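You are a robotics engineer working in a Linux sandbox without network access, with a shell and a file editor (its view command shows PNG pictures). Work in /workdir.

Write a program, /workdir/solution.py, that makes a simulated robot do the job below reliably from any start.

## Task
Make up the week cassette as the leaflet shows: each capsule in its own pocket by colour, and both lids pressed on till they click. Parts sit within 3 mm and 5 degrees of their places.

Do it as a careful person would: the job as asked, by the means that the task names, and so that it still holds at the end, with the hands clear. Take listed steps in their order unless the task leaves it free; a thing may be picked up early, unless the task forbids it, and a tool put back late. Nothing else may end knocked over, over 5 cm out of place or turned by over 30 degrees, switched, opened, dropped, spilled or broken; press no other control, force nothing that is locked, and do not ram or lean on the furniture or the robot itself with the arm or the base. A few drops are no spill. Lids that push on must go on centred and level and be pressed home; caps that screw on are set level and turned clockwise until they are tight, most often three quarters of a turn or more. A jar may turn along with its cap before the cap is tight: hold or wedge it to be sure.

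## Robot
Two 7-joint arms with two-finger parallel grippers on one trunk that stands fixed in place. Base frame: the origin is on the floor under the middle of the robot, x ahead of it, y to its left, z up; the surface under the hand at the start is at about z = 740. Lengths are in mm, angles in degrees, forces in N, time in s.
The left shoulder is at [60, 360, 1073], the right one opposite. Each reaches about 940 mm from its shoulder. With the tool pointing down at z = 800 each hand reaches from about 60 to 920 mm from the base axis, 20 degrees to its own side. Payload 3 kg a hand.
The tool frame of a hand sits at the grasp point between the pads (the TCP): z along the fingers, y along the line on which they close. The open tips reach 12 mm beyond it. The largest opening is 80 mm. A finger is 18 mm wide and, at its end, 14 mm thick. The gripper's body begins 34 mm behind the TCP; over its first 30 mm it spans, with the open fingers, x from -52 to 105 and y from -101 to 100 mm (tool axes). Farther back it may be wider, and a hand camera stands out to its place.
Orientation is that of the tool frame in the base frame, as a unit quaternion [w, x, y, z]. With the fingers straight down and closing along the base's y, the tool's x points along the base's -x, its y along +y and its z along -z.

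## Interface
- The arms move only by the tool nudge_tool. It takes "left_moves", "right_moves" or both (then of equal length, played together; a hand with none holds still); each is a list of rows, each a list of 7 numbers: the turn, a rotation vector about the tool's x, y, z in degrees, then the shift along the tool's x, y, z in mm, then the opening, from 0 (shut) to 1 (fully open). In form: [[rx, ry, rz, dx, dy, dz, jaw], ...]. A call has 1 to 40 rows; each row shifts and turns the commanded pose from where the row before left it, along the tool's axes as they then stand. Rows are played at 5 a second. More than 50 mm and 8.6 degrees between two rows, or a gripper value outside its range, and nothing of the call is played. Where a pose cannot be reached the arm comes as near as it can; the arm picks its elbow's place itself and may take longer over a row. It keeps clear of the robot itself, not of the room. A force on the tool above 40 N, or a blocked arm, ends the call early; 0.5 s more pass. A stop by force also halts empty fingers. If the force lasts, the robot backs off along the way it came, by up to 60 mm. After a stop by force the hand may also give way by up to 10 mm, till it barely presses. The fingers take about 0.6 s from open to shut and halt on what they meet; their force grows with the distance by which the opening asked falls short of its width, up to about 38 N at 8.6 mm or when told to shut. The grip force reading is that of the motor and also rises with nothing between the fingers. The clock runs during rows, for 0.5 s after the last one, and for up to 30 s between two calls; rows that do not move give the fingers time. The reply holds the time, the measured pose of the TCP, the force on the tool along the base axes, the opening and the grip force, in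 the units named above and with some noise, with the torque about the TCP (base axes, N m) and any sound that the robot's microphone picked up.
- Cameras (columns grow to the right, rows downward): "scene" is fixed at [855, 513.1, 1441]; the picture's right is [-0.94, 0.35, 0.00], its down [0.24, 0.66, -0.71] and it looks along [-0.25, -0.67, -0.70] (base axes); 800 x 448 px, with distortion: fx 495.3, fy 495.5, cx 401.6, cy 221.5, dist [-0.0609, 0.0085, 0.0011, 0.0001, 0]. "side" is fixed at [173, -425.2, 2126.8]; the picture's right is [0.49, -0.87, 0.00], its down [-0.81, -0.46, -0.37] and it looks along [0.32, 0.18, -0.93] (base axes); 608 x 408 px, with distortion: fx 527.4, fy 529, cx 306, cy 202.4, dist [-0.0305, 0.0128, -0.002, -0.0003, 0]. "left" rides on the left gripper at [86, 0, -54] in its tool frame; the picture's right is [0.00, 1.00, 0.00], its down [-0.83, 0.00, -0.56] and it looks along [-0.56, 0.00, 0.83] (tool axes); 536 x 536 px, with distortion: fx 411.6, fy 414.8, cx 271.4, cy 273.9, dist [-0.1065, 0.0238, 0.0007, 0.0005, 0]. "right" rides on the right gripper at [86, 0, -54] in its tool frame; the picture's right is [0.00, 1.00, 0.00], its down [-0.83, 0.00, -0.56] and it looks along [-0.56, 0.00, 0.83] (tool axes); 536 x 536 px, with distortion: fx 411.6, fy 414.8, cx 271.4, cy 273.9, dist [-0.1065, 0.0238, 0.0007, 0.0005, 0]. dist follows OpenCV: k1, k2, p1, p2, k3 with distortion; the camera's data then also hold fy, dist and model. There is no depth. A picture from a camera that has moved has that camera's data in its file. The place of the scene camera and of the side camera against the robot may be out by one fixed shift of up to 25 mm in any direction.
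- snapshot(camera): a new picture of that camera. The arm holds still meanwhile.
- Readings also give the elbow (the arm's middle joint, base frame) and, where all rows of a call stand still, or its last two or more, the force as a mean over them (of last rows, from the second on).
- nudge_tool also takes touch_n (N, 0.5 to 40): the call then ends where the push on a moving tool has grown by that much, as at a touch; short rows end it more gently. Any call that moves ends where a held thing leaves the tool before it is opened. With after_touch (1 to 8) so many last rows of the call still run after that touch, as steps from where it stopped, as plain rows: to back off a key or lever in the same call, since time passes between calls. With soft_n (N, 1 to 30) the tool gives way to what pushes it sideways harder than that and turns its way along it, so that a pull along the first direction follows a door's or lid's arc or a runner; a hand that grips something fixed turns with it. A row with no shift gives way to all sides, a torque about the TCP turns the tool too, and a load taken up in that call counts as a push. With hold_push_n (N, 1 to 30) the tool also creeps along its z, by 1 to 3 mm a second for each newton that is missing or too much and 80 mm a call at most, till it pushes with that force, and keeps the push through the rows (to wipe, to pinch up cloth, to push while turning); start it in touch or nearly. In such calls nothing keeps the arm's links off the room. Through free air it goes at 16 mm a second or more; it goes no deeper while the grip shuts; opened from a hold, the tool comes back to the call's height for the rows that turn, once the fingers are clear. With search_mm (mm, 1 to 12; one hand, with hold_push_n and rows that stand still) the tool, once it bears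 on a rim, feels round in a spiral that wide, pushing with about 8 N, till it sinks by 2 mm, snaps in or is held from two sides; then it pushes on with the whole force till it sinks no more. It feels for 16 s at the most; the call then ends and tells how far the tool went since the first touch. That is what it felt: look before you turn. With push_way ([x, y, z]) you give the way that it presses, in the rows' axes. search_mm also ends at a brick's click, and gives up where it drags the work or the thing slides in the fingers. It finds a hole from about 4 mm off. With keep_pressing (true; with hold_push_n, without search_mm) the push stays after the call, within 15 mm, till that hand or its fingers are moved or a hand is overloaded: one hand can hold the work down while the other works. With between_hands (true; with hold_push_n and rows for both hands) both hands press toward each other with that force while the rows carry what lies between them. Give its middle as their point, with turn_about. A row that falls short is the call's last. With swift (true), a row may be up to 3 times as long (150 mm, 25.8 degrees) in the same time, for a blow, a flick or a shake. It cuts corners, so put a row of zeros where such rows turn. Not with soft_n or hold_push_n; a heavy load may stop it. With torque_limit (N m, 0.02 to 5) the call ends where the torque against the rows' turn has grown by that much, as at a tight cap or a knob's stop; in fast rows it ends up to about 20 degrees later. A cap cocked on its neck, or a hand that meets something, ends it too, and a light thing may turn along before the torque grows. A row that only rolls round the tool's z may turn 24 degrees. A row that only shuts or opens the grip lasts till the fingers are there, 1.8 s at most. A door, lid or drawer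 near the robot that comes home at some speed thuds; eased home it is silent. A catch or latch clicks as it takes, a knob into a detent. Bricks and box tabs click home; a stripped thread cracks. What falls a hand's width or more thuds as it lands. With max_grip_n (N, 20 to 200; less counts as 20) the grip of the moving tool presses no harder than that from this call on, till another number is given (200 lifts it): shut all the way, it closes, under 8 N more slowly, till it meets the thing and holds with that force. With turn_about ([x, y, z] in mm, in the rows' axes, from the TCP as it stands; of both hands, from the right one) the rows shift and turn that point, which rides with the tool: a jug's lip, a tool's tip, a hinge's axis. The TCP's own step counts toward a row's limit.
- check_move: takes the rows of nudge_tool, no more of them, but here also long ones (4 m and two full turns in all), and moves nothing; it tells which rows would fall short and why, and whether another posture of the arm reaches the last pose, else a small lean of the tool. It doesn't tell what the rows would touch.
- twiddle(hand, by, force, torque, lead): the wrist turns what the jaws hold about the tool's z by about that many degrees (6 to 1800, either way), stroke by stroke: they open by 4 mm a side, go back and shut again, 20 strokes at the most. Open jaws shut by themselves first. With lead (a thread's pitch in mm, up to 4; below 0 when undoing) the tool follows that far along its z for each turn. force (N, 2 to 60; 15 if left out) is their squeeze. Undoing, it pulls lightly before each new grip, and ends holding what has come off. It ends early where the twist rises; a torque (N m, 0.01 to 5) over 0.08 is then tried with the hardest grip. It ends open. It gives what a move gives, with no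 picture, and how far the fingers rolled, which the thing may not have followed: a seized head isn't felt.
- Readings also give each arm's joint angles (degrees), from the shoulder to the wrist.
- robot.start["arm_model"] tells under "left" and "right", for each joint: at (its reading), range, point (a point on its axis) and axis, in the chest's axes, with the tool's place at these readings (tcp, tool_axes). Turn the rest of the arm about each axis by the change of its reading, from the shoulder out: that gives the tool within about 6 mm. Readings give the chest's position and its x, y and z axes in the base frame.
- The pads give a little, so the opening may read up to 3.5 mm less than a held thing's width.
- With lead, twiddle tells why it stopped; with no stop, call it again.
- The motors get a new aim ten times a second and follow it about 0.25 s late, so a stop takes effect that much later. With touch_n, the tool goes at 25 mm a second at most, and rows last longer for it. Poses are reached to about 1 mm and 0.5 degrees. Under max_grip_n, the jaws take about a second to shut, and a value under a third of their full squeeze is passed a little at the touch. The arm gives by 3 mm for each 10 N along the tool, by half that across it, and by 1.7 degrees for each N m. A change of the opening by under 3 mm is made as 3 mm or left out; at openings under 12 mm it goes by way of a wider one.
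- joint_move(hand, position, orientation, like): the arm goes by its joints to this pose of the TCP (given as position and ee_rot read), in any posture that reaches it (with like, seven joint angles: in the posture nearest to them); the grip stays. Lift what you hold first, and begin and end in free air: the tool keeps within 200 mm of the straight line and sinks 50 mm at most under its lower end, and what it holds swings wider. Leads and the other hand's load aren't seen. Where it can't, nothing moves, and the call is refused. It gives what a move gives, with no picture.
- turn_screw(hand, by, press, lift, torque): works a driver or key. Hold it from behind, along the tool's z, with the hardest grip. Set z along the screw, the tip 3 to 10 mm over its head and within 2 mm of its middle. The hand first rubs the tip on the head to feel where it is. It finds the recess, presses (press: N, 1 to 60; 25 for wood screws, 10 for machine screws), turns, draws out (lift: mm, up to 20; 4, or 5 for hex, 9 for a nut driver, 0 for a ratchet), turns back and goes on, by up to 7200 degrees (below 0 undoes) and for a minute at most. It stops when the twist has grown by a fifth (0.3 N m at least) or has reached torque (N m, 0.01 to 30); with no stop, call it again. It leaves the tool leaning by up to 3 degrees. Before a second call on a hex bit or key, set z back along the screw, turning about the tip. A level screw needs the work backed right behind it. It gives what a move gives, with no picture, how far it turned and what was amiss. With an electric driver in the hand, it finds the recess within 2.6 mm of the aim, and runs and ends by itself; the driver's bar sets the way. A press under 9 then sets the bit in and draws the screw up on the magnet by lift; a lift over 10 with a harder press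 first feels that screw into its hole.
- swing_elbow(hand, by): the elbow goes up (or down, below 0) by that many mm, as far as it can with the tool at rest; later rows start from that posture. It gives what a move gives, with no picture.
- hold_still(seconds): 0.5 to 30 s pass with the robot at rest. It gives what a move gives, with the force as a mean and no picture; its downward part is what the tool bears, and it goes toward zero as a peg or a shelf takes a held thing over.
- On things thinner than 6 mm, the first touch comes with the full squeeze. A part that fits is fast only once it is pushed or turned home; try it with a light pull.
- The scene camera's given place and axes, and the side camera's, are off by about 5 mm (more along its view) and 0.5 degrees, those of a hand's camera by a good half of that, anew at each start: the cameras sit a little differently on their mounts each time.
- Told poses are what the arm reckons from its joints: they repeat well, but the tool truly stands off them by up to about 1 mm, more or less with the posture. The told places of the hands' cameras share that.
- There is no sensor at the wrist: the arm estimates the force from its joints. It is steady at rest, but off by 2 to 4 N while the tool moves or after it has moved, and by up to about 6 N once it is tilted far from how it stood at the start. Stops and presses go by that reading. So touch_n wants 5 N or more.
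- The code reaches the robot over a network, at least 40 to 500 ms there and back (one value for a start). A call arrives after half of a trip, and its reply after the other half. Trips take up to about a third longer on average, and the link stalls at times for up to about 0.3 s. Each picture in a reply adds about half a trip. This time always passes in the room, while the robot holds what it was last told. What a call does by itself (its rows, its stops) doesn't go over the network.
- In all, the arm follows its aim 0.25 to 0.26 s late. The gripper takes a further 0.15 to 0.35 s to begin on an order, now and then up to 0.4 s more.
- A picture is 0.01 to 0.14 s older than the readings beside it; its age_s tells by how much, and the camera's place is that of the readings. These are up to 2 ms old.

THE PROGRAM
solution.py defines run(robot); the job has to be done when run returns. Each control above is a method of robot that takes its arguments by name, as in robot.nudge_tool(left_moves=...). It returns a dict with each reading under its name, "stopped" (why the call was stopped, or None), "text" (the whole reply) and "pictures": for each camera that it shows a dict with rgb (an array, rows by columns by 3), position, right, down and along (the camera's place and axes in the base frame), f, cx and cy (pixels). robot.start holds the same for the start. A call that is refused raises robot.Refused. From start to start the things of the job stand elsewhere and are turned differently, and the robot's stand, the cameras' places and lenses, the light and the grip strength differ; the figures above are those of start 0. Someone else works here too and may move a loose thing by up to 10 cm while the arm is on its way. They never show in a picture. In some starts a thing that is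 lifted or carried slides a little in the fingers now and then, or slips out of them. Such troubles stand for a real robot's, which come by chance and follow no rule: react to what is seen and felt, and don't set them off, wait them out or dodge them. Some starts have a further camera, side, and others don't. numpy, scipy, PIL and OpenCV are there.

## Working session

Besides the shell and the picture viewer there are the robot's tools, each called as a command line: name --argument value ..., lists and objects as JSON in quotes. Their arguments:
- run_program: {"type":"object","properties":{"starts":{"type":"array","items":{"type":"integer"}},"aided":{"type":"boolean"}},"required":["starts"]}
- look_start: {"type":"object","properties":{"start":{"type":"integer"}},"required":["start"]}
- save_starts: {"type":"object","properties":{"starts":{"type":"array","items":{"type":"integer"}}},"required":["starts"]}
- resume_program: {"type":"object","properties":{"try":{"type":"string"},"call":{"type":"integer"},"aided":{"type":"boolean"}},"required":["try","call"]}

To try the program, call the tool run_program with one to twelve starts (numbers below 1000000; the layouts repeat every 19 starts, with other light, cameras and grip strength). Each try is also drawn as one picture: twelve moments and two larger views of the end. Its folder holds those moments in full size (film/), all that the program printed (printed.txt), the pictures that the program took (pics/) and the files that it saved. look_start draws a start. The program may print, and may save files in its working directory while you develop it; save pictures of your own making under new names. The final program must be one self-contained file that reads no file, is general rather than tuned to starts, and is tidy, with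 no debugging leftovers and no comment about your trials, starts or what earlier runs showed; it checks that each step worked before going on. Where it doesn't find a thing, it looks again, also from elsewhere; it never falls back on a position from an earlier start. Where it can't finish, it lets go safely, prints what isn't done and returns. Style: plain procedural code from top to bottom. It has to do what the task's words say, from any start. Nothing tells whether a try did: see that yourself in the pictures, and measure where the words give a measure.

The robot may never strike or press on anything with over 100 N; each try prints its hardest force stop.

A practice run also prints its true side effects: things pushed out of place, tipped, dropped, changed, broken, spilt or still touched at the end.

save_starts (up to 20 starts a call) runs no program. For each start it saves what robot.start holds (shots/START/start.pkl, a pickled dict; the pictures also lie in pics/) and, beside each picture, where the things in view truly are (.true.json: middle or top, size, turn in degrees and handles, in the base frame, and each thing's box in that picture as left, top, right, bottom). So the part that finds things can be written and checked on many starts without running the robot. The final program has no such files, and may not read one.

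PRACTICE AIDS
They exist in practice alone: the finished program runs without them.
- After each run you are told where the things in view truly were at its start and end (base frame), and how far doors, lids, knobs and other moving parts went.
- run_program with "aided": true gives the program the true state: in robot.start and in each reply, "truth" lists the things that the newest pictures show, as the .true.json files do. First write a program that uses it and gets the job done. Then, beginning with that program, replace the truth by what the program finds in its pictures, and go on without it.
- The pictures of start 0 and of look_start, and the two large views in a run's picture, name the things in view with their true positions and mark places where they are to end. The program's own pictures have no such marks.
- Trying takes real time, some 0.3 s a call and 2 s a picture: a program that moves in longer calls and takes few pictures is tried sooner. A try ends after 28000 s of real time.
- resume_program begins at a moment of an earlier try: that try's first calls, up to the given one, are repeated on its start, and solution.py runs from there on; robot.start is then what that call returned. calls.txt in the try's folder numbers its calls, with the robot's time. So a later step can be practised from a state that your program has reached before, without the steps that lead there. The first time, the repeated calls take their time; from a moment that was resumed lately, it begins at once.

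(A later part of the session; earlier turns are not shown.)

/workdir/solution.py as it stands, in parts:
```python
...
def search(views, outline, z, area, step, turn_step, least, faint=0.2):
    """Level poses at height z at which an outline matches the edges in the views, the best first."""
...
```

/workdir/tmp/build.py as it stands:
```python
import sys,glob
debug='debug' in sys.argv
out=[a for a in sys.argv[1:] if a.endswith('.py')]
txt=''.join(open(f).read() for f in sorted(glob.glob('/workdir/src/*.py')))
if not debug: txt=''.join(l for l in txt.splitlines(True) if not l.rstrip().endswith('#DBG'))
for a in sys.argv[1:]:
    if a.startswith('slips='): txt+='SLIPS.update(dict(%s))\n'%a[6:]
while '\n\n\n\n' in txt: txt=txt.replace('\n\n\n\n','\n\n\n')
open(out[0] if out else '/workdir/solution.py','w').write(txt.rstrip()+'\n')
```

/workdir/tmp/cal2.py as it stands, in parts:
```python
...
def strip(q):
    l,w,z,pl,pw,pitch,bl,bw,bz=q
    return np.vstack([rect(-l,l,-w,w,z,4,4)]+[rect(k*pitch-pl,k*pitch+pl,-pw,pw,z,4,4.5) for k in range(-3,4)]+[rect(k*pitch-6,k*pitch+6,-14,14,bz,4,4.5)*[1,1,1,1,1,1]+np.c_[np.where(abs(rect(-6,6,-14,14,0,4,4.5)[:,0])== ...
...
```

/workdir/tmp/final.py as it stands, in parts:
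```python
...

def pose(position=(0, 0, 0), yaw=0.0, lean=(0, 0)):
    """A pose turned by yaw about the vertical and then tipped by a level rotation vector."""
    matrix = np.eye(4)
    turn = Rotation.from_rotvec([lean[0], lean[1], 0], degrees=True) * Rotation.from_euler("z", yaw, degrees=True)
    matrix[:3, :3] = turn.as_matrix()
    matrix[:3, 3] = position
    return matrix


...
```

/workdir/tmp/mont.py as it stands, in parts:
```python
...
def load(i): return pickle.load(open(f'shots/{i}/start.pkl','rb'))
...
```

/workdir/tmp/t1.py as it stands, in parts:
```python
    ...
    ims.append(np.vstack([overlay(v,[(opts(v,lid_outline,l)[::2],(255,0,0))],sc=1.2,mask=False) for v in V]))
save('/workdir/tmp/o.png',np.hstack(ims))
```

```bash
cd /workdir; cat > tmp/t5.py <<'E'
import re,glob,sys,numpy as np
rows=[]
for f in sorted(sum([glob.glob('runs/%s_*/log.txt'%r) for r in sys.argv[1:]],[])):
    L=open(f).read().split('=== lids')
    if len(L)<2: continue
    L=L[1].split('\n'); cur=None; g=None; h=None
    for l in L:
        if l.startswith('grasp '): g=None
        m=re.search(r'held \((\S+) (\S+) (\S+) y\S+ l(\S+),(\S+)\) (\S+) \((\S+) (\S+) (\S+) y\S+ l(\S+),(\S+)\) (\S+)',l)
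        if m:
            v=list(map(float,m.groups()))
            if g is None: g=v[:5]
            h=v[6:11] if v[11]>max(.6,v[5]+np.clip(.6*(1-v[5]),.07,.15)) else v[:5]
        if l.startswith('strip under lid'):
            cur=dict(run=f.split('/')[1],slide=np.round(np.subtract(h,g),1)[[0,2,4]].tolist(),pr=[],j=[]); rows.append(cur)
        if cur is not None and l.startswith('lowered'):
            cur['pr'].append(float(l.split()[3]))
        if cur is not None and 'JOLT' in l and l.split()[0] in ('lowered','pressed','eased','opened'):
            cur['j'].append((l.split()[0][:3]+str(len(cur['pr'])),re.findall(r'JOLT (\S+)',l)))
n1=[r for r in rows if len(r['pr'])==1]; nm=[r for r in rows if len(r['pr'])>1]
def worst(r): return max([abs(int(x.split('>')[1])) for _,js in r['j'] for x in js]+[0])
print('single',len(n1),'with jolt',sum(bool(r['j']) for r in n1),'>=4',sum(worst(r)>=4 for r in n1),'>=5',sum(worst(r)>=5 for r in n1))
print('multi',len(nm),'with jolt',sum(bool(r['j']) for r in nm),'>=4',sum(worst(r)>=4 for r in nm),'>=5',sum(worst(r)>=5 for r in nm))
for r in rows:
    if len(r['pr'])>1 or r['j']: print(r['run'],r['slide'],r['pr'],r['j'])
E
python3 tmp/t5.py 032 037 038 040 042 043 045 | cut -c1-200
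```

```text
single 97 with jolt 10 >=4 2 >=5 1
multi 14 with jolt 6 >=4 5 >=5 2
032_start59 [1.0, 0.6, -0.1] [1.1] [('low1', ['M1:-3>-1', 'M0:-2>1', 'E1:-1>1'])]
032_start59 [1.2, 1.5, -0.4] [1.6, 1.6, 3.0, 1.5] [('low1', ['E2:3>1'])]
032_start61 [-0.8, -5.4, 0.9] [0.8, 0.5, 2.0, 0.5] [('low2', ['M3:-3>0', 'E1:-6>-4'])]
032_start61 [2.0, 0.3, 1.2] [-0.5] [('low1', ['E5:0>3', 'E1:-4>0', 'M6:-2>0', 'E0:0>-4'])]
032_start67 [1.0, 0.7, 0.3] [0.6] [('low1', ['M1:-2>0'])]
037_start87 [0.0, 0.0, 0.0] [1.5, 1.4, 5.0, 1.3] [('low1', ['M0:-1>-3', 'M1:0>3', 'M2:1>-4']), ('low4', ['M2:-4>4'])]
037_start88 [1.5, -2.9, -7.2] [-1.6] [('low1', ['M3:-1>-5', 'M2:-1>6', 'M6:3>7', 'M4:0>-2']), ('ope1', ['M4:-2>0'])]
037_start88 [0.0, 0.0, 0.0] [-0.3] [('ope1', ['E1:0>2'])]
037_start93 [1.5, 0.3, 0.0] [1.1] [('ope1', ['E5:2>-1'])]
038_start96 [0.0, 0.0, 0.0] [4.0, 0.5] []
038_start99 [0.0, 0.0, 0.0] [0.6] [('ope1', ['E5:2>0'])]
040_start103 [0.0, 0.0, 0.0] [-0.0] [('low1', ['M2:0>2', 'M0:2>0'])]
040_start104 [1.1, 0.4, -0.1] [1.8, 2.0, 5.4, 2.1] []
040_start107 [-1.2, 1.0, -3.5] [1.7, 2.0, 1.6, 2.2] []
040_start108 [0.0, 0.0, 0.0] [1.5, 1.2] []
042_start113 [1.3, 0.5, -0.3] [1.5, 1.1] [('low1', ['M6:-3>-1', 'E6:0>-4', 'M5:3>-1']), ('low2', ['E6:-4>0'])]
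042_start114 [0.0, 0.0, 0.0] [1.1] [('eas1', ['M2:1>-1', 'M1:1>-1'])]
042_start116 [0.0, 0.0, 0.0] [3.7, 0.1] []
042_start118 [0.0, 0.0, 0.0] [1.7, 1.4] [('low2', ['M0:1>5', 'E3:0>2', 'E1:1>-2', 'M1:-1>1', 'M4:-2>5'])]
043_start123 [-0.8, -3.8, -0.1] [1.9, 1.6, 1.8, 1.7] []
043_start125 [-0.3, -4.8, -2.2] [2.4, 2.3, 2.3, 2.4] [('low2', ['M4:1>6'])]
045_start134 [0.9, 0.5, -0.5] [1.1] [('ope1', ['M2:0>2'])]
045_start135 [0.0, 0.0, 0.0] [1.9, 1.7] []
045_start135 [-1.2, -1.1, 0.1] [1.5, 1.5, 5.1, 1.6] []
```

```bash
cd /workdir; cmp solution.py tmp/final_v14.py && cmp solution.py runs/044_start141/solution.py && echo "solution.py is the tested file"; python3 - <<'E'
import ast,tokenize,re
src=open('solution.py').read(); t=ast.parse(src)
shown=set(re.findall(r'^def (\w+)',''.join(open('src/%s.py'%p).read() for p in ('f_arms','h_parts','i_caps','j_run')),re.M))
for n in t.body:
    if isinstance(n,ast.FunctionDef) and n.name not in shown and ast.get_docstring(n): print(n.name+':',' '.join(ast.get_docstring(n).split()))
print([k.string for k in tokenize.generate_tokens(open('solution.py').readline) if k.type==tokenize.COMMENT and '----' not in k.string])
print([l.strip() for l in src.split('\n') if re.search(r'print\(|open\(|import |truth|sleep',l)])
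E
```

```text
solution.py is the tested file
pose: A pose turned by yaw about the vertical and then tipped by a level rotation vector.
shifted: The frame moved along the base axes.
gap: Distance and angle between two poses.
box_distance: How far points lie outside a thing's footprint, seen from above; below zero inside it.
make_view: A hand camera's picture with its pose and a mask of the parts that may be used.
hiding: The view without the parts that these convex bodies cover.
from_hand: The view in the frame of the hand that took it.
sample: Values of an image at a table (rows x columns x 2) of pixel places.
line: Rows of point and direction along a straight edge.
find_edges: For each outline point: the pixels to the best edge within reach (mm), and how a shift in space alters that.
fit_outline: Move a pose till its outline lies on the edges in the views. outline(eye) gives the edges that are seen from a camera at that place in the thing's frame; spread tells how far the pose may stand from the start along and about its own axes. Returns the pose, the share of the visible outline that lies on an edge, and the share of the outline that is visible.
best_fit: The first fit from several starts that has so large a share, or else the best.
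beside: How far the eye stands outside each side of a rectangle.
box_outline: The outer silhouette of a box; where one of its sides is seen broadly, that side's upper edge as well.
seat_of: A strip's pose in the frame of the cassette.
silhouette: The outer edges of a box: its upper ones on the far sides, its lower ones on the near sides.
drawing_outline: The filled strips as the leaflet draws them from above.
find_mount: The true place of a hand camera on its gripper, from where its pictures show the dark finger pads.
edge_field: The directions of the edges on a plane, as vectors of twice their angle, blended from all views.
search: Level poses at height z at which an outline matches the edges in the views, the best first.
colour_at: The median colour at some points in space, in the view that shows them best; None if none does.
pad_colour: The colour of the dark finger pads, in a view from the hand.
find_gain: The factors that take a camera's colour cast out, from the finger pads, which are a neutral grey.
hue_of: The name of the nearest hue, or "grey" where the colour is not that strong.
strip_colour: Whose colour a strip or a bay at this pose has: the morning's yellow or the evening's blue.
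capsule_colour: The name of a capsule's colour, black being darker than the ground; None for a colour that no capsule has.
has_tab: Whether the end of a strip that lies toward -x in this frame has the tab; None where it is not seen.
relief: How surely the pockets of strips at these poses lie darker than their rims, from -1 to 1.
find_cassette: The cassette's pose, told from its outline, the colours of its bays and the pockets of the seated strips.
sunk: How far the lowest corner of a box lies under the table's top.
fit_resting: Fit a strip or lid that looks like a level guess, be it flat or leaning on something. Returns merit and pose.
find_strip: The pose of a loose strip that stands on its base, on the table or on something; None if it is not seen.
mottling: Above zero if this face of a strip shows pockets, below zero if it is plain, zero if it is not seen.
find_tipped_strip: The pose of a strip that lies on its side; None if it is not seen.
paleness: How much paler a lid's handle is than what lies around it, on the side where that is least; -1 if not grey.
stark: The views with their contrast doubled, which brings out the edges of a clear lid.
fit_lid: Merit and pose of a lid; a pale handle adds to its merit.
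find_lids: Merit and pose of all that looks like a lid.
hue_only: The views with their shading taken out.
judge_capsule: The colour of the capsule at this pose and how well it stands out from the ground on its weakest side.
find_capsules: The capsules that one view shows near height z, each with its pose and its colour.
capsule_skew: By how much a capsule is turned from this pose: the turn at which its rounded flanks line up best.
apart: The capsules without those that overlap an earlier one.
find_sheet: The leaflet's plane, from two views: origin on the table, x to the reader's right, y up the sheet.
read_drawing: The middle of the sheet's foot, and the colours of both rows from the tab on, as its picture from above shows.
overhead: A pose from which the camera looks steeply down on a point, drawn in to where the arm reaches.
look_around: Three views of the surroundings of a point; later rounds look from other sides.
survey: Views of the whole table; the first ones also tell how each camera sits on its hand.
footprints: Pose and half size of the cassette and of the loose strips and lids.
without_sheet: The view without the leaflet, whose pictures look like the things themselves.
is_known_lid: Whether a lid at this pose is pressed on or listed already.
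loose_lids: Merit and pose of the lids in these views that are not accounted for, the best first.
note_parts: Take note of the cassette, the mat and the loose strips and lids that these views show.
is_gone: Whether a view shows a capsule's place clearly, and no capsule there.
note_capsules: Bring the list of loose capsules up to date with what these views show.
track_cassette: Refit the cassette where it was last seen. False if these views don't show it there.
find_cassette_again: Look for the cassette around its last place; held: the corners of what the hand holds, in its frame.
take_stock: Survey the table. Tells whether all that is still needed was seen.
['# half sizes', '# height of each over the top of what takes it', '# heights on which a loose strip or lid may rest: tray, table, rim, cassette, strips', "# the picture from above, right of the sheet's middle", '# as angles in the plane of log(R / G) and log(B / G)', '# shade counts less than hue', '# of the left arm', '# of taking a capsule with the hand turned from it by 0, 15, ... 90 degrees']
['from contextlib import suppress', 'import cv2', 'import numpy as np', 'from scipy.spatial.transform import Rotation', 'print("Not done: " + ", ".join(undone) if undone else "The cassette is made up and both lids have clicked.")']
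```

```bash
cd /workdir; cat > tmp/ends.py <<'E'
import glob,json,cv2,numpy as np
ends={int(l.split()[0]):list(map(float,l.split()[1:4])) for l in open('tmp/end044.txt')}
tiles=[]
for n,(x,y,yaw) in ends.items():
    d='runs/044_start%d/'%n; f=sorted(glob.glob(d+'film/*.png'))[-1]; im=cv2.imread(f)
    c=json.load(open(d+'pics/000_scene.json')); R=np.array([c['right'],c['down'],c['along']]); s=im.shape[1]/cv2.imread(d+'pics/000_scene.png').shape[1]
    u,v=np.meshgrid(np.linspace(-125,125,400),np.linspace(85,-85,272)); a=np.radians(yaw)
    P=np.stack([x+u*np.cos(a)-v*np.sin(a),y+u*np.sin(a)+v*np.cos(a),u*0+764],-1)
    q=(P-c['position'])@R.T; px,py=q[...,0]/q[...,2],q[...,1]/q[...,2]; r2=px**2+py**2; k=1+c['dist'][0]*r2+c['dist'][1]*r2**2
    t=cv2.remap(im,(s*(c['f']*px*k+c['cx'])).astype('f4'),(s*(c['fy']*py*k+c['cy'])).astype('f4'),cv2.INTER_CUBIC)
    cv2.putText(t,str(n),(4,18),0,.6,(0,255,255),2); tiles.append(t)
cv2.imwrite('tmp/o.png',np.vstack([np.hstack(tiles[i:i+3]) for i in range(0,12,3)]))
E
python3 tmp/ends.py; for n in $(seq 130 141); do echo -n "$n: calls $(wc -l < runs/044_start$n/calls.txt) snaps $(grep -c snapshot runs/044_start$n/calls.txt); "; done
```

```text
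130: calls 479 snaps 99; 131: calls 653 snaps 155; 132: calls 657 snaps 136; 133: calls 483 snaps 101; 134: calls 442 snaps 95; 135: calls 517 snaps 100; 136: calls 537 snaps 119; 137: calls 511 snaps 110; 138: calls 486 snaps 99; 139: calls 445 snaps 106; 140: calls 520 snaps 115; 141: calls 525 snaps 107; 
```

View /workdir/tmp/o.png

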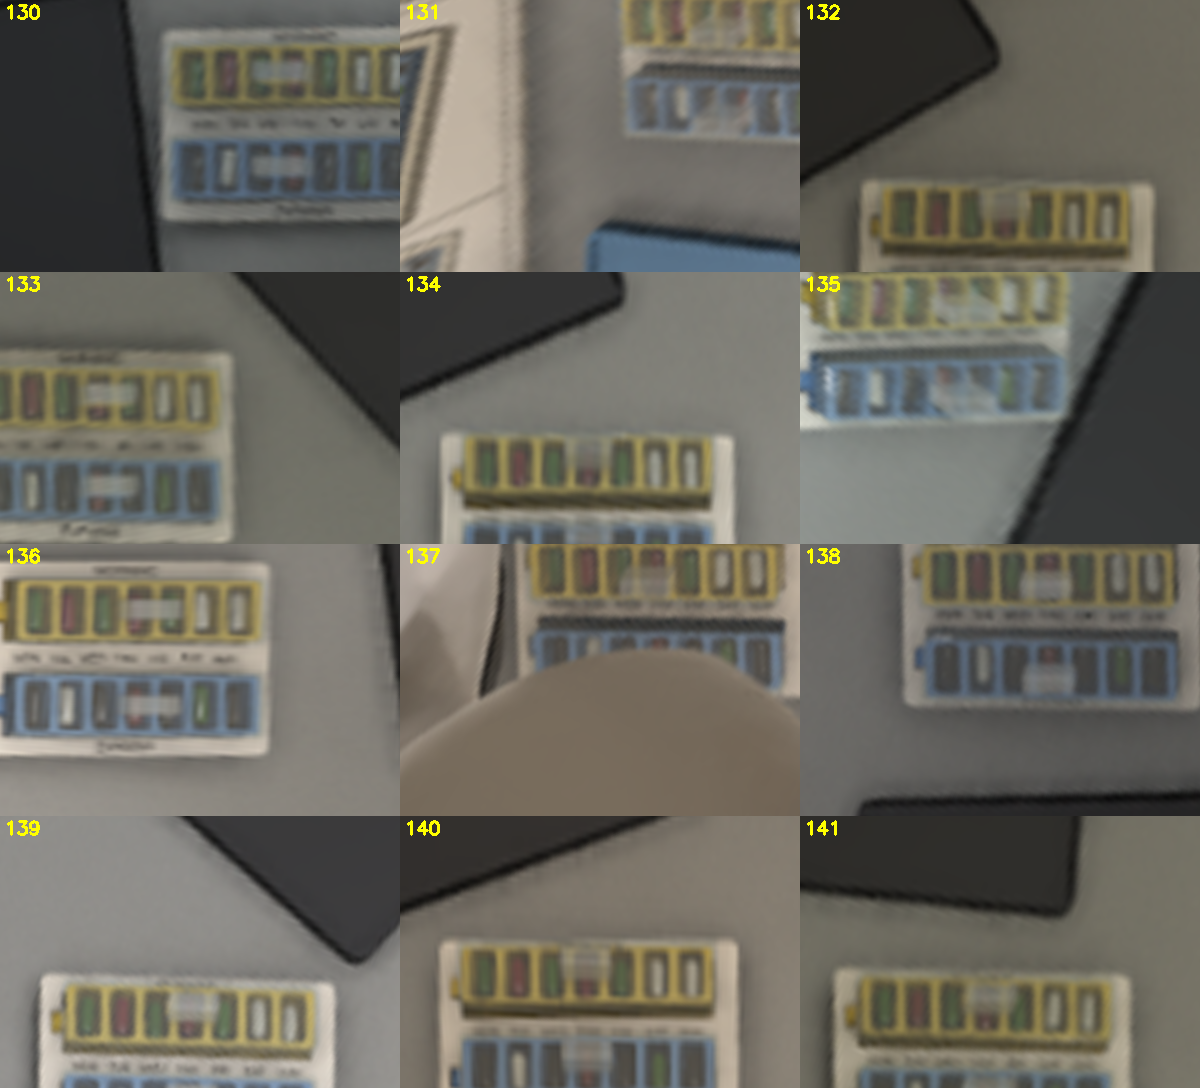

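```bash
cd /workdir; python3 - <<'E'
s=open('tmp/ends.py').read()
s=s.replace("    u,v=np.meshgrid","    cx,cy={130:(55,10),131:(112,55),132:(5,-90),133:(-72,-30),134:(-8,-80),135:(-52,55),136:(-55,5),137:(40,45),138:(35,42),139:(-8,-78),140:(-2,-55),141:(-12,-75)}[n]\n    u,v=np.meshgrid").replace("; a=np.radians(yaw)","; u=u+cx; v=v+cy; a=np.radians(yaw)")
open('tmp/ends.py','w').write(s)
E
python3 tmp/ends.py
python3 - <<'E'
# whole-table surveys beyond the first: runs of nine snapshots at survey height
import glob,json
for n in range(130,142):
    P=[(int(f.split('/')[-1][:3]),f.split('_')[-1][:-5],json.load(open(f))['position']) for f in sorted(glob.glob('/workdir/runs/044_start%d/pics/*.json'%n)) if not f.split('/')[-1].startswith('000')]
    high=[p[0] for p in P if p[2][2]>990]; groups=[]
    for k in high:
        if groups and k-groups[-1][-1]<=2: groups[-1].append(k)
        else: groups.append([k])
    print(n,len(P),[(g[0],len(g)) for g in groups if len(g)>=4])
E
```

```text
130 99 []
131 155 []
132 136 []
133 101 []
134 95 []
135 100 []
136 119 []
137 110 []
138 99 []
139 106 []
140 115 []
141 107 []
```

View /workdir/tmp/o.png

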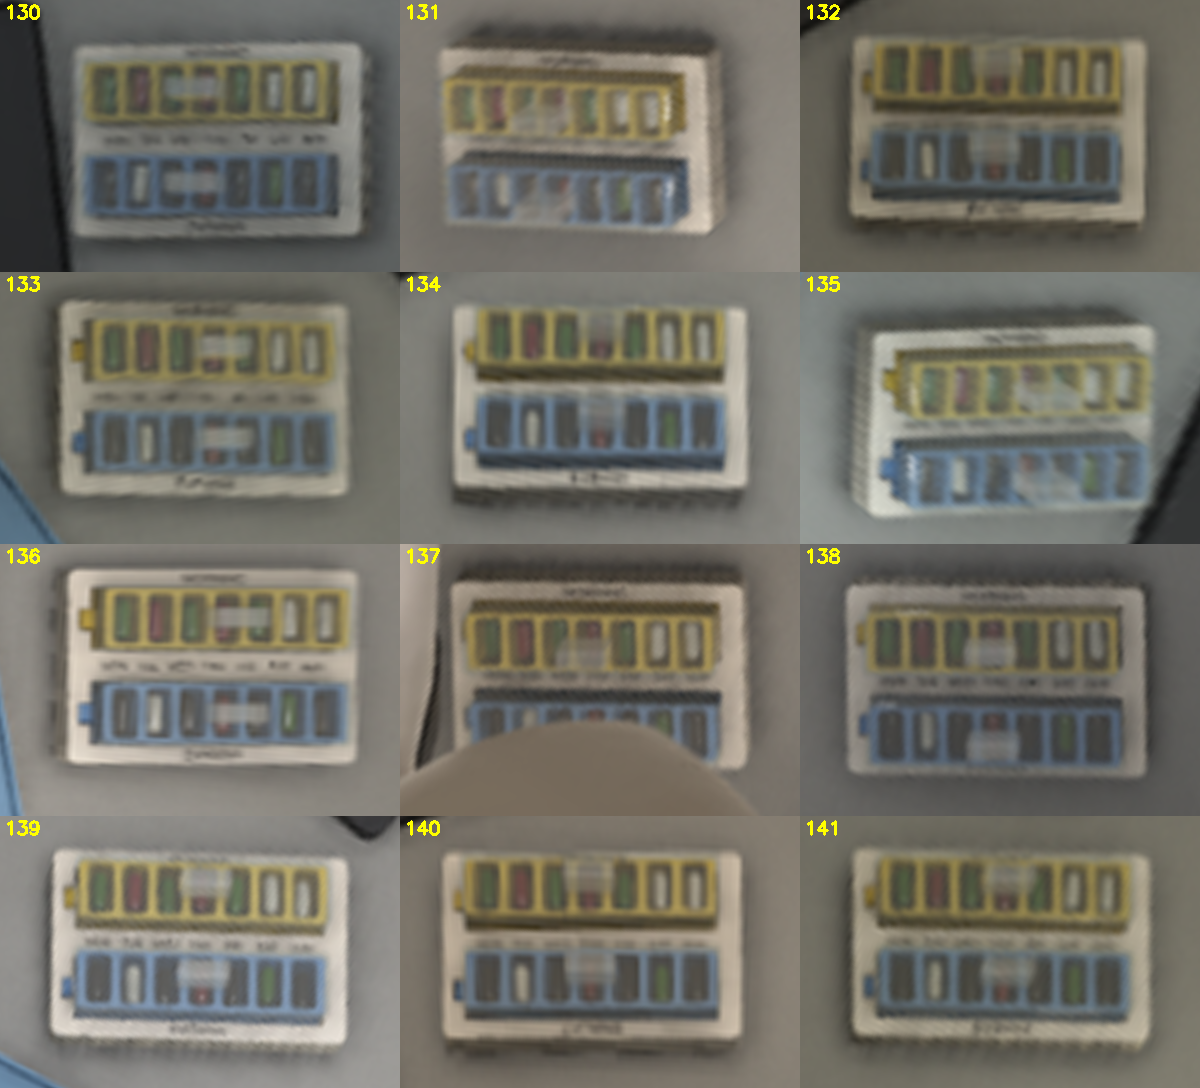

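```bash
cd /workdir; cat > tmp/rs.py <<'E'
import glob,json,numpy as np
for n in range(130,142):
    d='/workdir/runs/044_start%d/'%n
    P=[(int(f.split('/')[-1][:3]),f.split('_')[-1][:-5],json.load(open(f))['position']) for f in sorted(glob.glob(d+'pics/*.json')) if not f.split('/')[-1].startswith('000')]
    S=[l.split() for l in open(d+'calls.txt') if 'snapshot' in l]
    groups=[]
    for i,p in enumerate(P):
        if p[2][2]>930:
            if groups and i-groups[-1][-1]<=1: groups[-1].append(i)
            else: groups.append([i])
    print(n,[(P[g[0]][0],len(g),'call '+S[g[0]][0],S[g[0]][1]+'s') for g in groups if len(g)>=3], 'end',S[-1][1])
E
python3 tmp/rs.py; python3 - <<'E'
import glob,json
print([round(json.load(open(f))['position'][2]) for f in sorted(glob.glob('/workdir/runs/044_start131/pics/*.json'))])
E
```

```text
130 [(5, 11, 'call 4', '5.6s')] end 846.8
131 [(5, 11, 'call 4', '5.6s'), (506, 9, 'call 460', '818.5s'), (551, 9, 'call 504', '905.1s')] end 1108.2
132 [(5, 11, 'call 4', '5.6s'), (91, 9, 'call 75', '139.3s'), (623, 9, 'call 574', '973.9s')] end 1077.9
133 [(5, 11, 'call 4', '5.3s')] end 796.2
134 [(5, 11, 'call 4', '5.9s')] end 736.9
135 [(5, 11, 'call 4', '6.2s')] end 957.4
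136 [(5, 11, 'call 4', '5.3s'), (506, 9, 'call 459', '860.4s')] end 973.7
137 [(5, 11, 'call 4', '6.6s')] end 961.5
138 [(5, 11, 'call 4', '6.2s')] end 876.5
139 [(4, 11, 'call 4', '4.7s'), (343, 9, 'call 304', '529.9s')] end 731.9
140 [(5, 11, 'call 4', '5.9s'), (145, 9, 'call 122', '215.0s')] end 822.8
141 [(5, 11, 'call 4', '5.5s')] end 825.5
[1063, 1098, 1373, 1370, 1040, 1040, 1039, 1040, 1040, 1040, 1040, 1040, 1039, 1012, 1012, 912, 861, 915, 860, 846, 847, 896, 916, 865, 847, 847, 895, 882, 836, 855, 859, 882, 835, 882, 836, 856, 861, 878, 832, 857, 860, 882, 836, 881, 836, 855, 860, 859, 860, 882, 836, 855, 860, 880, 834, 846, 850, 850, 849, 880, 836, 851, 895, 894, 850, 881, 836, 856, 860, 860, 881, 835, 882, 836, 856, 860, 883, 836, 856, 859, 880, 835, 852, 849, 850, 850, 881, 834, 853, 875, 876, 832, 856, 874, 886, 839, 878, 830, 855, 859, 859, 860, 860, 860, 927, 1040, 1039, 1039, 1041, 1038, 1042, 1039, 1041, 1040, 904, 872, 934, 927, 926, 908, 855, 1040, 1040, 1039, 1040, 1040, 1040, 1040, 1039, 1040, 902, 849, 907, 850, 860, 860, 860, 859, 860, 860, 860, 860, 860, 860, 860, 859, 860, 861, 860, 906, 851, 860, 862, 862, 906, 849, 859, 860, 861]
```

```bash
cd /workdir; python3 - <<'E'
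import glob,cv2,numpy as np
rows=[]
for n,k in ((131,506),(131,551),(132,91),(132,623),(136,506),(139,343),(140,145)):
    F=[f for f in sorted(glob.glob('runs/044_start%d/pics/*.png'%n)) if not f.split('/')[-1].startswith('000')]
    i=[int(f.split('/')[-1][:3]) for f in F].index(k); row=[]
    for j in (i-3,i-2,i-1,i+9,i+10,i+11):
        t=cv2.resize(cv2.imread(F[j]),(250,250),interpolation=cv2.INTER_AREA)
        cv2.putText(t,'%d %s %s'%(n,F[j].split('/')[-1][:5],'before' if j<i else 'after'),(3,14),0,.45,(0,255,255),1); row.append(t)
    rows.append(np.hstack(row))
cv2.imwrite('tmp/o.png',np.vstack(rows))
E
```

```text
(no output)
```

View /workdir/tmp/o.png

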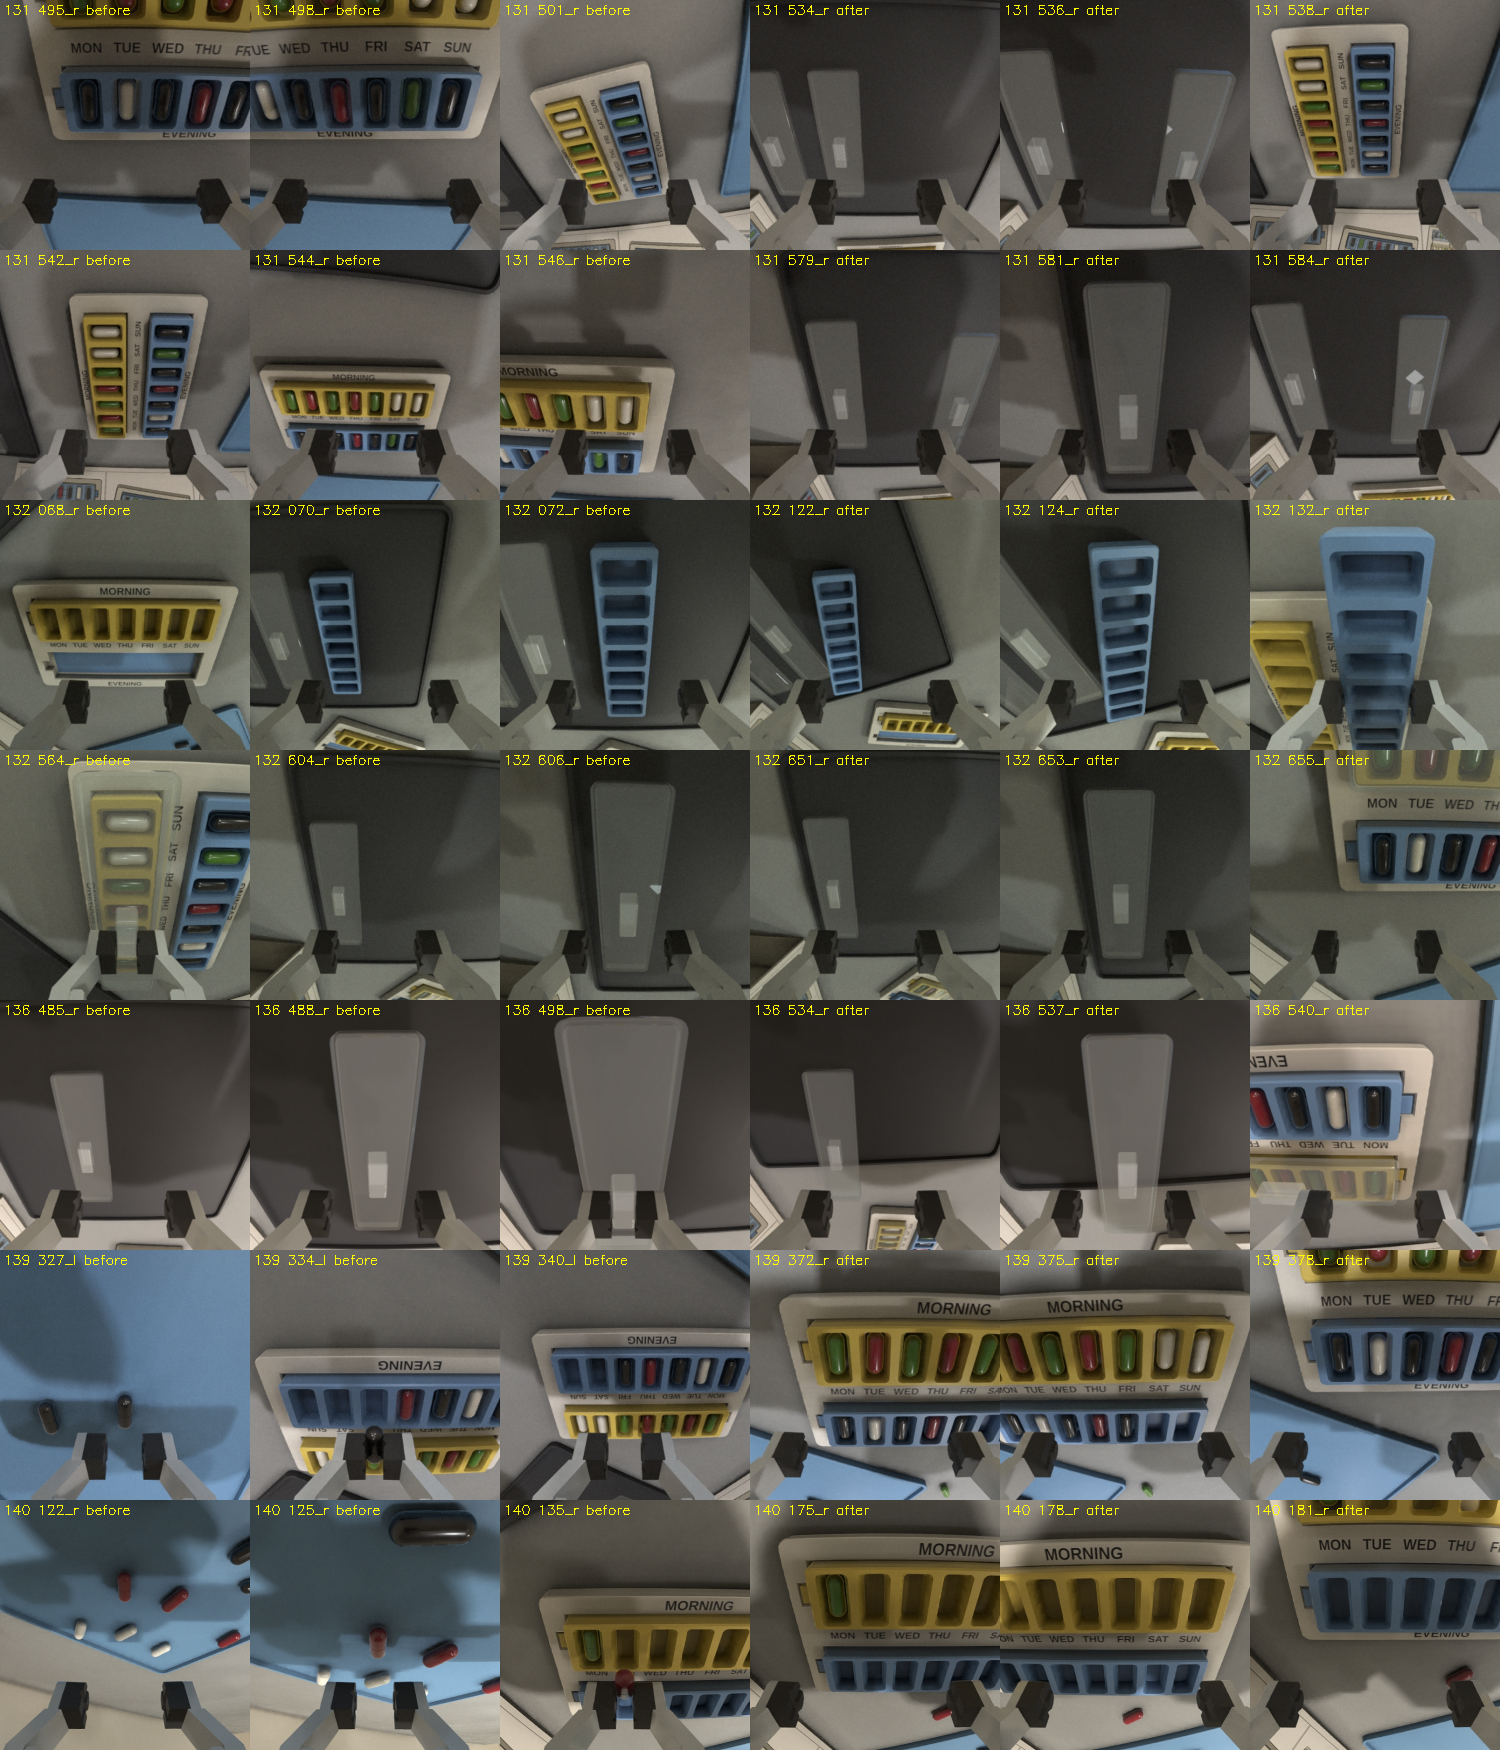

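```bash
cd /workdir
python3 tmp/build.py debug; sed -n '/^def stark/,/^def hue_only/p' src/e_search.py; sed -n '/^def is_known_lid/,/^def is_gone/p;/^def take_stock/,$p' src/g_survey.py
```

```text
def stark(views):
    """The views with their contrast doubled, which brings out the edges of a clear lid."""
    return [dict(view, rgb=view["rgb"] ** 2 / 100) for view in views]


def fit_lid(views, guess):
    """Merit and pose of a lid; a pale handle adds to its merit."""
    merit, lid = fit_resting(stark(views), lid_outline, guess, LID, LID_HEIGHT)
    return merit + min(paleness(views, lid), 0.15), lid


def find_lids(views, area):
    """Merit and pose of all that looks like a lid."""
    lids = []
    for floor in (2, 9, 16, 23):
        for guess in search(views, lid_outline, TABLE + floor + LID_HEIGHT, area, 1.5, 3, 0.2, 0.04)[:60]:
            known = any(merit > 0.9 and box_distance(lid, LID, guess[:3, 3]) < 10 for merit, lid in lids)
            if not known and paleness(views, guess) > 0.02:
                lids.append(fit_lid(views, guess))
    lids.sort(key=merit_of, reverse=True)
    LOG('lids', *['%.2f' % m + PS(l) for i, (m, l) in enumerate(lids) if m > .45 and all(box_distance(o, LID, l[:3, 3]) > 10 for _, o in lids[:i])])  #DBG
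    return [(merit, lid) for index, (merit, lid) in enumerate(lids)
            if merit > 0.45 and all(box_distance(other, LID, lid[:3, 3]) > 10 for _, other in lids[:index])]


def hue_only(views):
def is_known_lid(work, lid):
    """Whether a lid at this pose is pressed on or listed already."""
    known = work["lids"] + [work["cassette"] @ seat_of(name) for name in work["closed"]]
    return any(gap(other, lid)[0] < 15 for other in known)


def loose_lids(work, views, area):
    """Merit and pose of the lids in these views that are not accounted for, the best first."""
    return [(merit, lid) for merit, lid in find_lids(views, area) if not is_known_lid(work, lid)]


def note_parts(work, views):
    """Take note of the cassette, the mat and the loose strips and lids that these views show."""
    found = {"cassette": find_cassette(views, WORK_AREA, work["seated"]), "mat": find_mat(views, WORK_AREA)}
    work.update({key: frame for key, frame in found.items() if frame is not None})
    if work["cassette"] is None:
        return
    for name in [name for name in ROWS if name not in work["seated"]]:
        for finder in (find_strip, find_tipped_strip):
            strip = finder(views, WORK_AREA, name)
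            if strip is not None:
                work["strips"][name] = strip
                break
    work["lids"] = []
    lids = [lid for _, lid in loose_lids(work, views, WORK_AREA)]
    needed = len(ROWS) - len(work["closed"])
    work["lids"], work["doubts"] = lids[:needed], lids[needed:]
    LOG('parts', PS(work["cassette"]), 'mat', PS(work["mat"]), *[k[0] + PS(s) for k, s in work["strips"].items()], *map(PS, work["lids"]))  #DBG


def floor_under(work, point):
    on_mat = work["mat"] is not None and box_distance(work["mat"], MAT, point) < 0
    return TABLE + MAT_FLOOR * on_mat


def is_gone(view, capsule):
def take_stock(work, round_number):
    """Survey the table.  Tells whether all that is still needed was seen."""
    views = survey(work, round_number)
    if len(work["mount"]) < len(SIDES):
        return False
    if work["plan"] is None and not read_leaflet(work):
        return False
    views = [without_sheet(work, view) for view in views]
    note_parts(work, views)
    note_capsules(work, views)
    LOG('capsules', *[c["colour"][0:3] + str(c["pose"][:2, 3].round().astype(int)) for c in work["capsules"]])  #DBG
    wanted = [colour for name in ROWS for index, colour in enumerate(work["plan"][name])
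              if (name, index) not in work["filled"]]
    loose = [capsule["colour"] for capsule in work["capsules"]]
    return (work["cassette"] is not None and work["mat"] is not None
            and len(work["strips"]) + len(work["seated"]) == len(work["lids"]) + len(work["closed"]) == len(ROWS)
            and all(loose.count(colour) >= wanted.count(colour) for colour in wanted))
```

run_program --starts '[131]' --aided true

```text
start 131: the program ran to its end; ended at 973 s after 541 calls; force stops 0; side effects: none; picture: runs/056_start131/film.png
truly, at the start (base frame, mm): week cassette middle [708.0, -140.0, 747.0], turned -179.0 degrees; morning strip middle [510.0, -499.0, 749.0], turned 101.0 degrees; moringa capsule middle [603.0, 177.0, 749.0], turned 97.0 degrees; beetroot capsule middle [742.0, 165.0, 749.0], turned 4.0 degrees; moringa capsule middle [476.0, 78.0, 745.0], turned -145.0 degrees; beetroot capsule middle [739.0, 134.0, 749.0], turned 9.0 degrees; moringa capsule middle [595.0, 48.0, 749.0], turned -55.0 degrees; calcium capsule middle [802.0, 162.0, 749.0], turned -10.0 degrees; calcium capsule middle [799.0, 112.0, 749.0], turned 4.0 degrees; evening strip middle [692.0, -415.0, 753.0], turned -93.0 degrees; black seed capsule middle [665.0, 260.0, 749.0], turned 18.0 degrees; calcium capsule middle [804.0, 212.0, 749.0], turned -3.0 degrees; black seed capsule middle [682.0, 167.0, 749.0], turned -10.0 degrees; beetroot capsule middle [722.0, 235.0, 749.0], turned -58.0 degrees; black seed capsule middle [679.0, 117.0, 749.0], turned -10.0 degrees; moringa capsule middle [565.0, 268.0, 746.0], turned -145.0 degrees
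truly, at the end (base frame, mm): week cassette middle [707.0, -140.0, 747.0], turned -178.0 degrees; morning strip middle [712.0, -170.0, 755.0], turned -178.0 degrees; moringa capsule middle [775.0, -168.0, 758.0], turned 92.0 degrees; beetroot capsule middle [709.0, -172.0, 758.0], turned -88.0 degrees; moringa capsule middle [731.0, -170.0, 758.0], turned -88.0 degrees; beetroot capsule middle [705.0, -110.0, 758.0], turned -81.0 degrees; moringa capsule middle [687.0, -171.0, 758.0], turned -86.0 degrees; calcium capsule middle [641.0, -171.0, 758.0], turned -88.0 degrees; calcium capsule middle [749.0, -108.0, 758.0], turned -90.0 degrees; evening strip middle [709.0, -110.0, 755.0], turned -178.0 degrees; black seed capsule middle [639.0, -111.0, 758.0], turned -90.0 degrees; calcium capsule middle [663.0, -171.0, 758.0], turned -88.0 degrees; black seed capsule middle [683.0, -110.0, 758.0], turned -89.0 degrees; beetroot capsule middle [752.0, -170.0, 758.0], turned -88.0 degrees; black seed capsule middle [727.0, -108.0, 758.0], turned -90.0 degrees; moringa capsule middle [661.0, -113.0, 758.0], turned 95.0 degrees
The cassette is made up and both lids have clicked.
```

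```bash
cd /workdir; cp tmp/final_v14.py solution.py; d=$(ls -d runs/*_start131 | tail -1); echo $d; grep -n "lids " $d/log.txt | head -3 | cut -c1-400; sed -n '/=== lids/,$p' $d/log.txt | cut -c1-260 | grep -vE "skew|cassette \(|^stopped|^settle|^capsules|^parts" | sed -E 's/( +#[0-9]+){3,}/ #../' | head -50
```

```text
runs/056_start131
4:strip morning 0.88 strip evening 0.8 lids 0.83(763.8 -425.4 751.0 y87.2 l0.6,4.0)
7:   #12    #13    #14    #15    #16    #17    #18    #19    #20 strip morning 0.93 strip evening 0.83 lids 0.93(835.5 -426.7 748.9 y86.4 l-0.6,0.9) 0.89(764.2 -423.4 752.8 y86.7 l0.3,9.3)
205:=== lids 851.0
=== lids 851.0
   #105 part (762.9 -420.1 749.2 y87.2 l0.4,-0.6) 1.08 T[712 -171 755 y-179 t0]
   #106 part (761.7 -423.3 752.4 y86.8 l0.0,0.1) 1.01 T[712 -171 755 y-179 t0]
grasp (0.4 0.6 -0.3 y-0.4 l0.1,-0.2)
   #107 held (0.6 0.0 -14.6 y0.0 l0.0,0.2) 0.88 (1.3 -0.1 -14.3 y0.1 l-0.0,0.3) 0.96
   #108 held (1.3 -0.1 -14.3 y0.1 l-0.0,0.3) 0.92 (1.2 0.0 -14.6 y-0.1 l-0.3,-0.2) 0.91
   #109 held (1.3 -0.1 -14.3 y0.1 l-0.0,0.3) 0.98 (1.0 0.3 -14.5 y-0.1 l0.1,-0.8) 0.94
strip under lid (0.7 -0.1 -0.0 y0.2 l0.0,-0.0) 
lowered (1.2 -0.5 1.0 y0.2 l-0.4,0.1) [0.6, -0.8, 1.5] 
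heard snap
pressed 9.5 1.7 [-6.3, -1.4, 18.6] 
eased 1.6 [0.1, 0.8, 3.9] 
opened 
   #110 part (832.7 -425.7 749.3 y87.5 l1.3,-0.9) 1.04 T[713 -171 755 y-179 t0]
   #111 part (832.6 -423.4 749.3 y87.4 l0.6,-1.9) 1.0 T[713 -171 755 y-179 t0]
grasp (-0.1 -0.1 1.1 y0.0 l0.1,0.1)
   #112 held (1.2 0.0 -16.0 y0.0 l0.0,-0.1) 0.84 (0.2 0.2 -13.5 y-0.2 l0.6,1.0) 0.93
   #113 held (1.2 0.0 -16.0 y0.0 l0.0,-0.1) 0.83 (0.4 -0.5 -15.9 y0.4 l-0.1,-0.2) 0.92
   #114 held (1.2 0.0 -16.0 y0.0 l0.0,-0.1) 0.92 (-2.5 -0.2 -15.0 y0.3 l0.4,-0.7) 0.92
strip under lid (-0.4 -0.2 -0.2 y-0.0 l0.0,0.0) 
lowered (0.3 -0.0 -0.7 y0.1 l0.2,-0.3) [-0.5, -1.0, 1.6] 
heard snap
pressed 15.2 3.4 [-4.7, -4.8, 22.1] JOLT E3:-1>7 JOLT E1:0>-3 JOLT E4:1>-1 JOLT E2:1>-2 JOLT E5:0>3
eased 3.3 [1.4, -0.2, 3.9] 
opened 
   #115 final lid morning (-0.1 1.5 4.6 y-0.1 l0.3,1.8) 0.83
   #116 final lid evening (1.1 0.8 3.4 y0.2 l0.9,0.3) 0.8
```

```bash
cd /workdir
cat tmp/dev.py; ls tmp/drv*; cat tmp/drv_lid2.py | head -20; grep -h "^pressed" runs/03[2-9]*/log.txt runs/04*/log.txt runs/05*/log.txt | awk '{j=($0~/JOLT/); k=int($3+0.0); n[k]++; J[k]+=j; D[k]+=$2} END{for(k in n) print "descent",k,"n",n[k],"jolts",J[k],"mean depth",D[k]/n[k]}'
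```

```text
# usage: dev.py RUN VIEW driver.py  -> solution.py that resumes with the state of that view; prints the call number
import sys,base64,subprocess
exec(open('/workdir/tmp/lib.py').read())
run,n,drv=sys.argv[1],int(sys.argv[2]),sys.argv[3]
e=loadviews(run)[n]; st=dict(e['state'])
calls=[l.split()[0] for l in open(f'/workdir/runs/{run}/calls.txt') if 'snapshot' in l]
def lit(o):
    if isinstance(o,np.ndarray): return 'np.array(%r)'%o.tolist()
    if isinstance(o,dict): return '{'+','.join(f'{k!r}:{lit(v)}' for k,v in o.items())+'}'
    if isinstance(o,(list,tuple)): return ('[%s]' if isinstance(o,list) else '(%s,)')%','.join(map(lit,o))
    return repr(o) if not isinstance(o,np.generic) else repr(o.item())
subprocess.run(['python3','/workdir/tmp/build.py','debug'])
open('/workdir/solution.py','a').write(f'''

def run(robot):
    work = dict(robot=robot, reading=robot.start, busy={e['hand']!r}, opening={{h: robot.start[h + '_width'] for h in SIDES}}, capsules=[], misses=[], doubts=[], closed=set(), heard='',
                shoulder={{h: np.array([60., 360. * SIDES[h], 1073.]) for h in SIDES}},
                plan={{'morning': 'green red green red green white white'.split(), 'evening': 'black white black red black green black'.split()}})
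    work.update({lit(st)})
    HOOK(work)
    drive(work, {e['hand']!r})

'''+open(drv).read())
print('resume',run,'call',calls[n-1],'hand',e['hand'])
tmp/drv_caps.py
tmp/drv_drop.py
tmp/drv_lid.py
tmp/drv_lid2.py
tmp/drv_press.py
tmp/drv_scan.py
tmp/drv_st.py
tmp/drv_sw.py
tmp/drv_tip.py
def drive(work, hand):
    LOG('=== lids')
    for name in ROWS:
        if name not in work['closed']: LOG('closed', close_strip(work, name))
    FINAL(work)
descent 0 n 1 jolts 0 mean depth 0
descent 1 n 97 jolts 0 mean depth 9.42165
descent 2 n 11 jolts 0 mean depth 14.1636
descent 3 n 18 jolts 1 mean depth 15.5167
descent 4 n 22 jolts 0 mean depth 17.1
descent 5 n 3 jolts 0 mean depth 19
```

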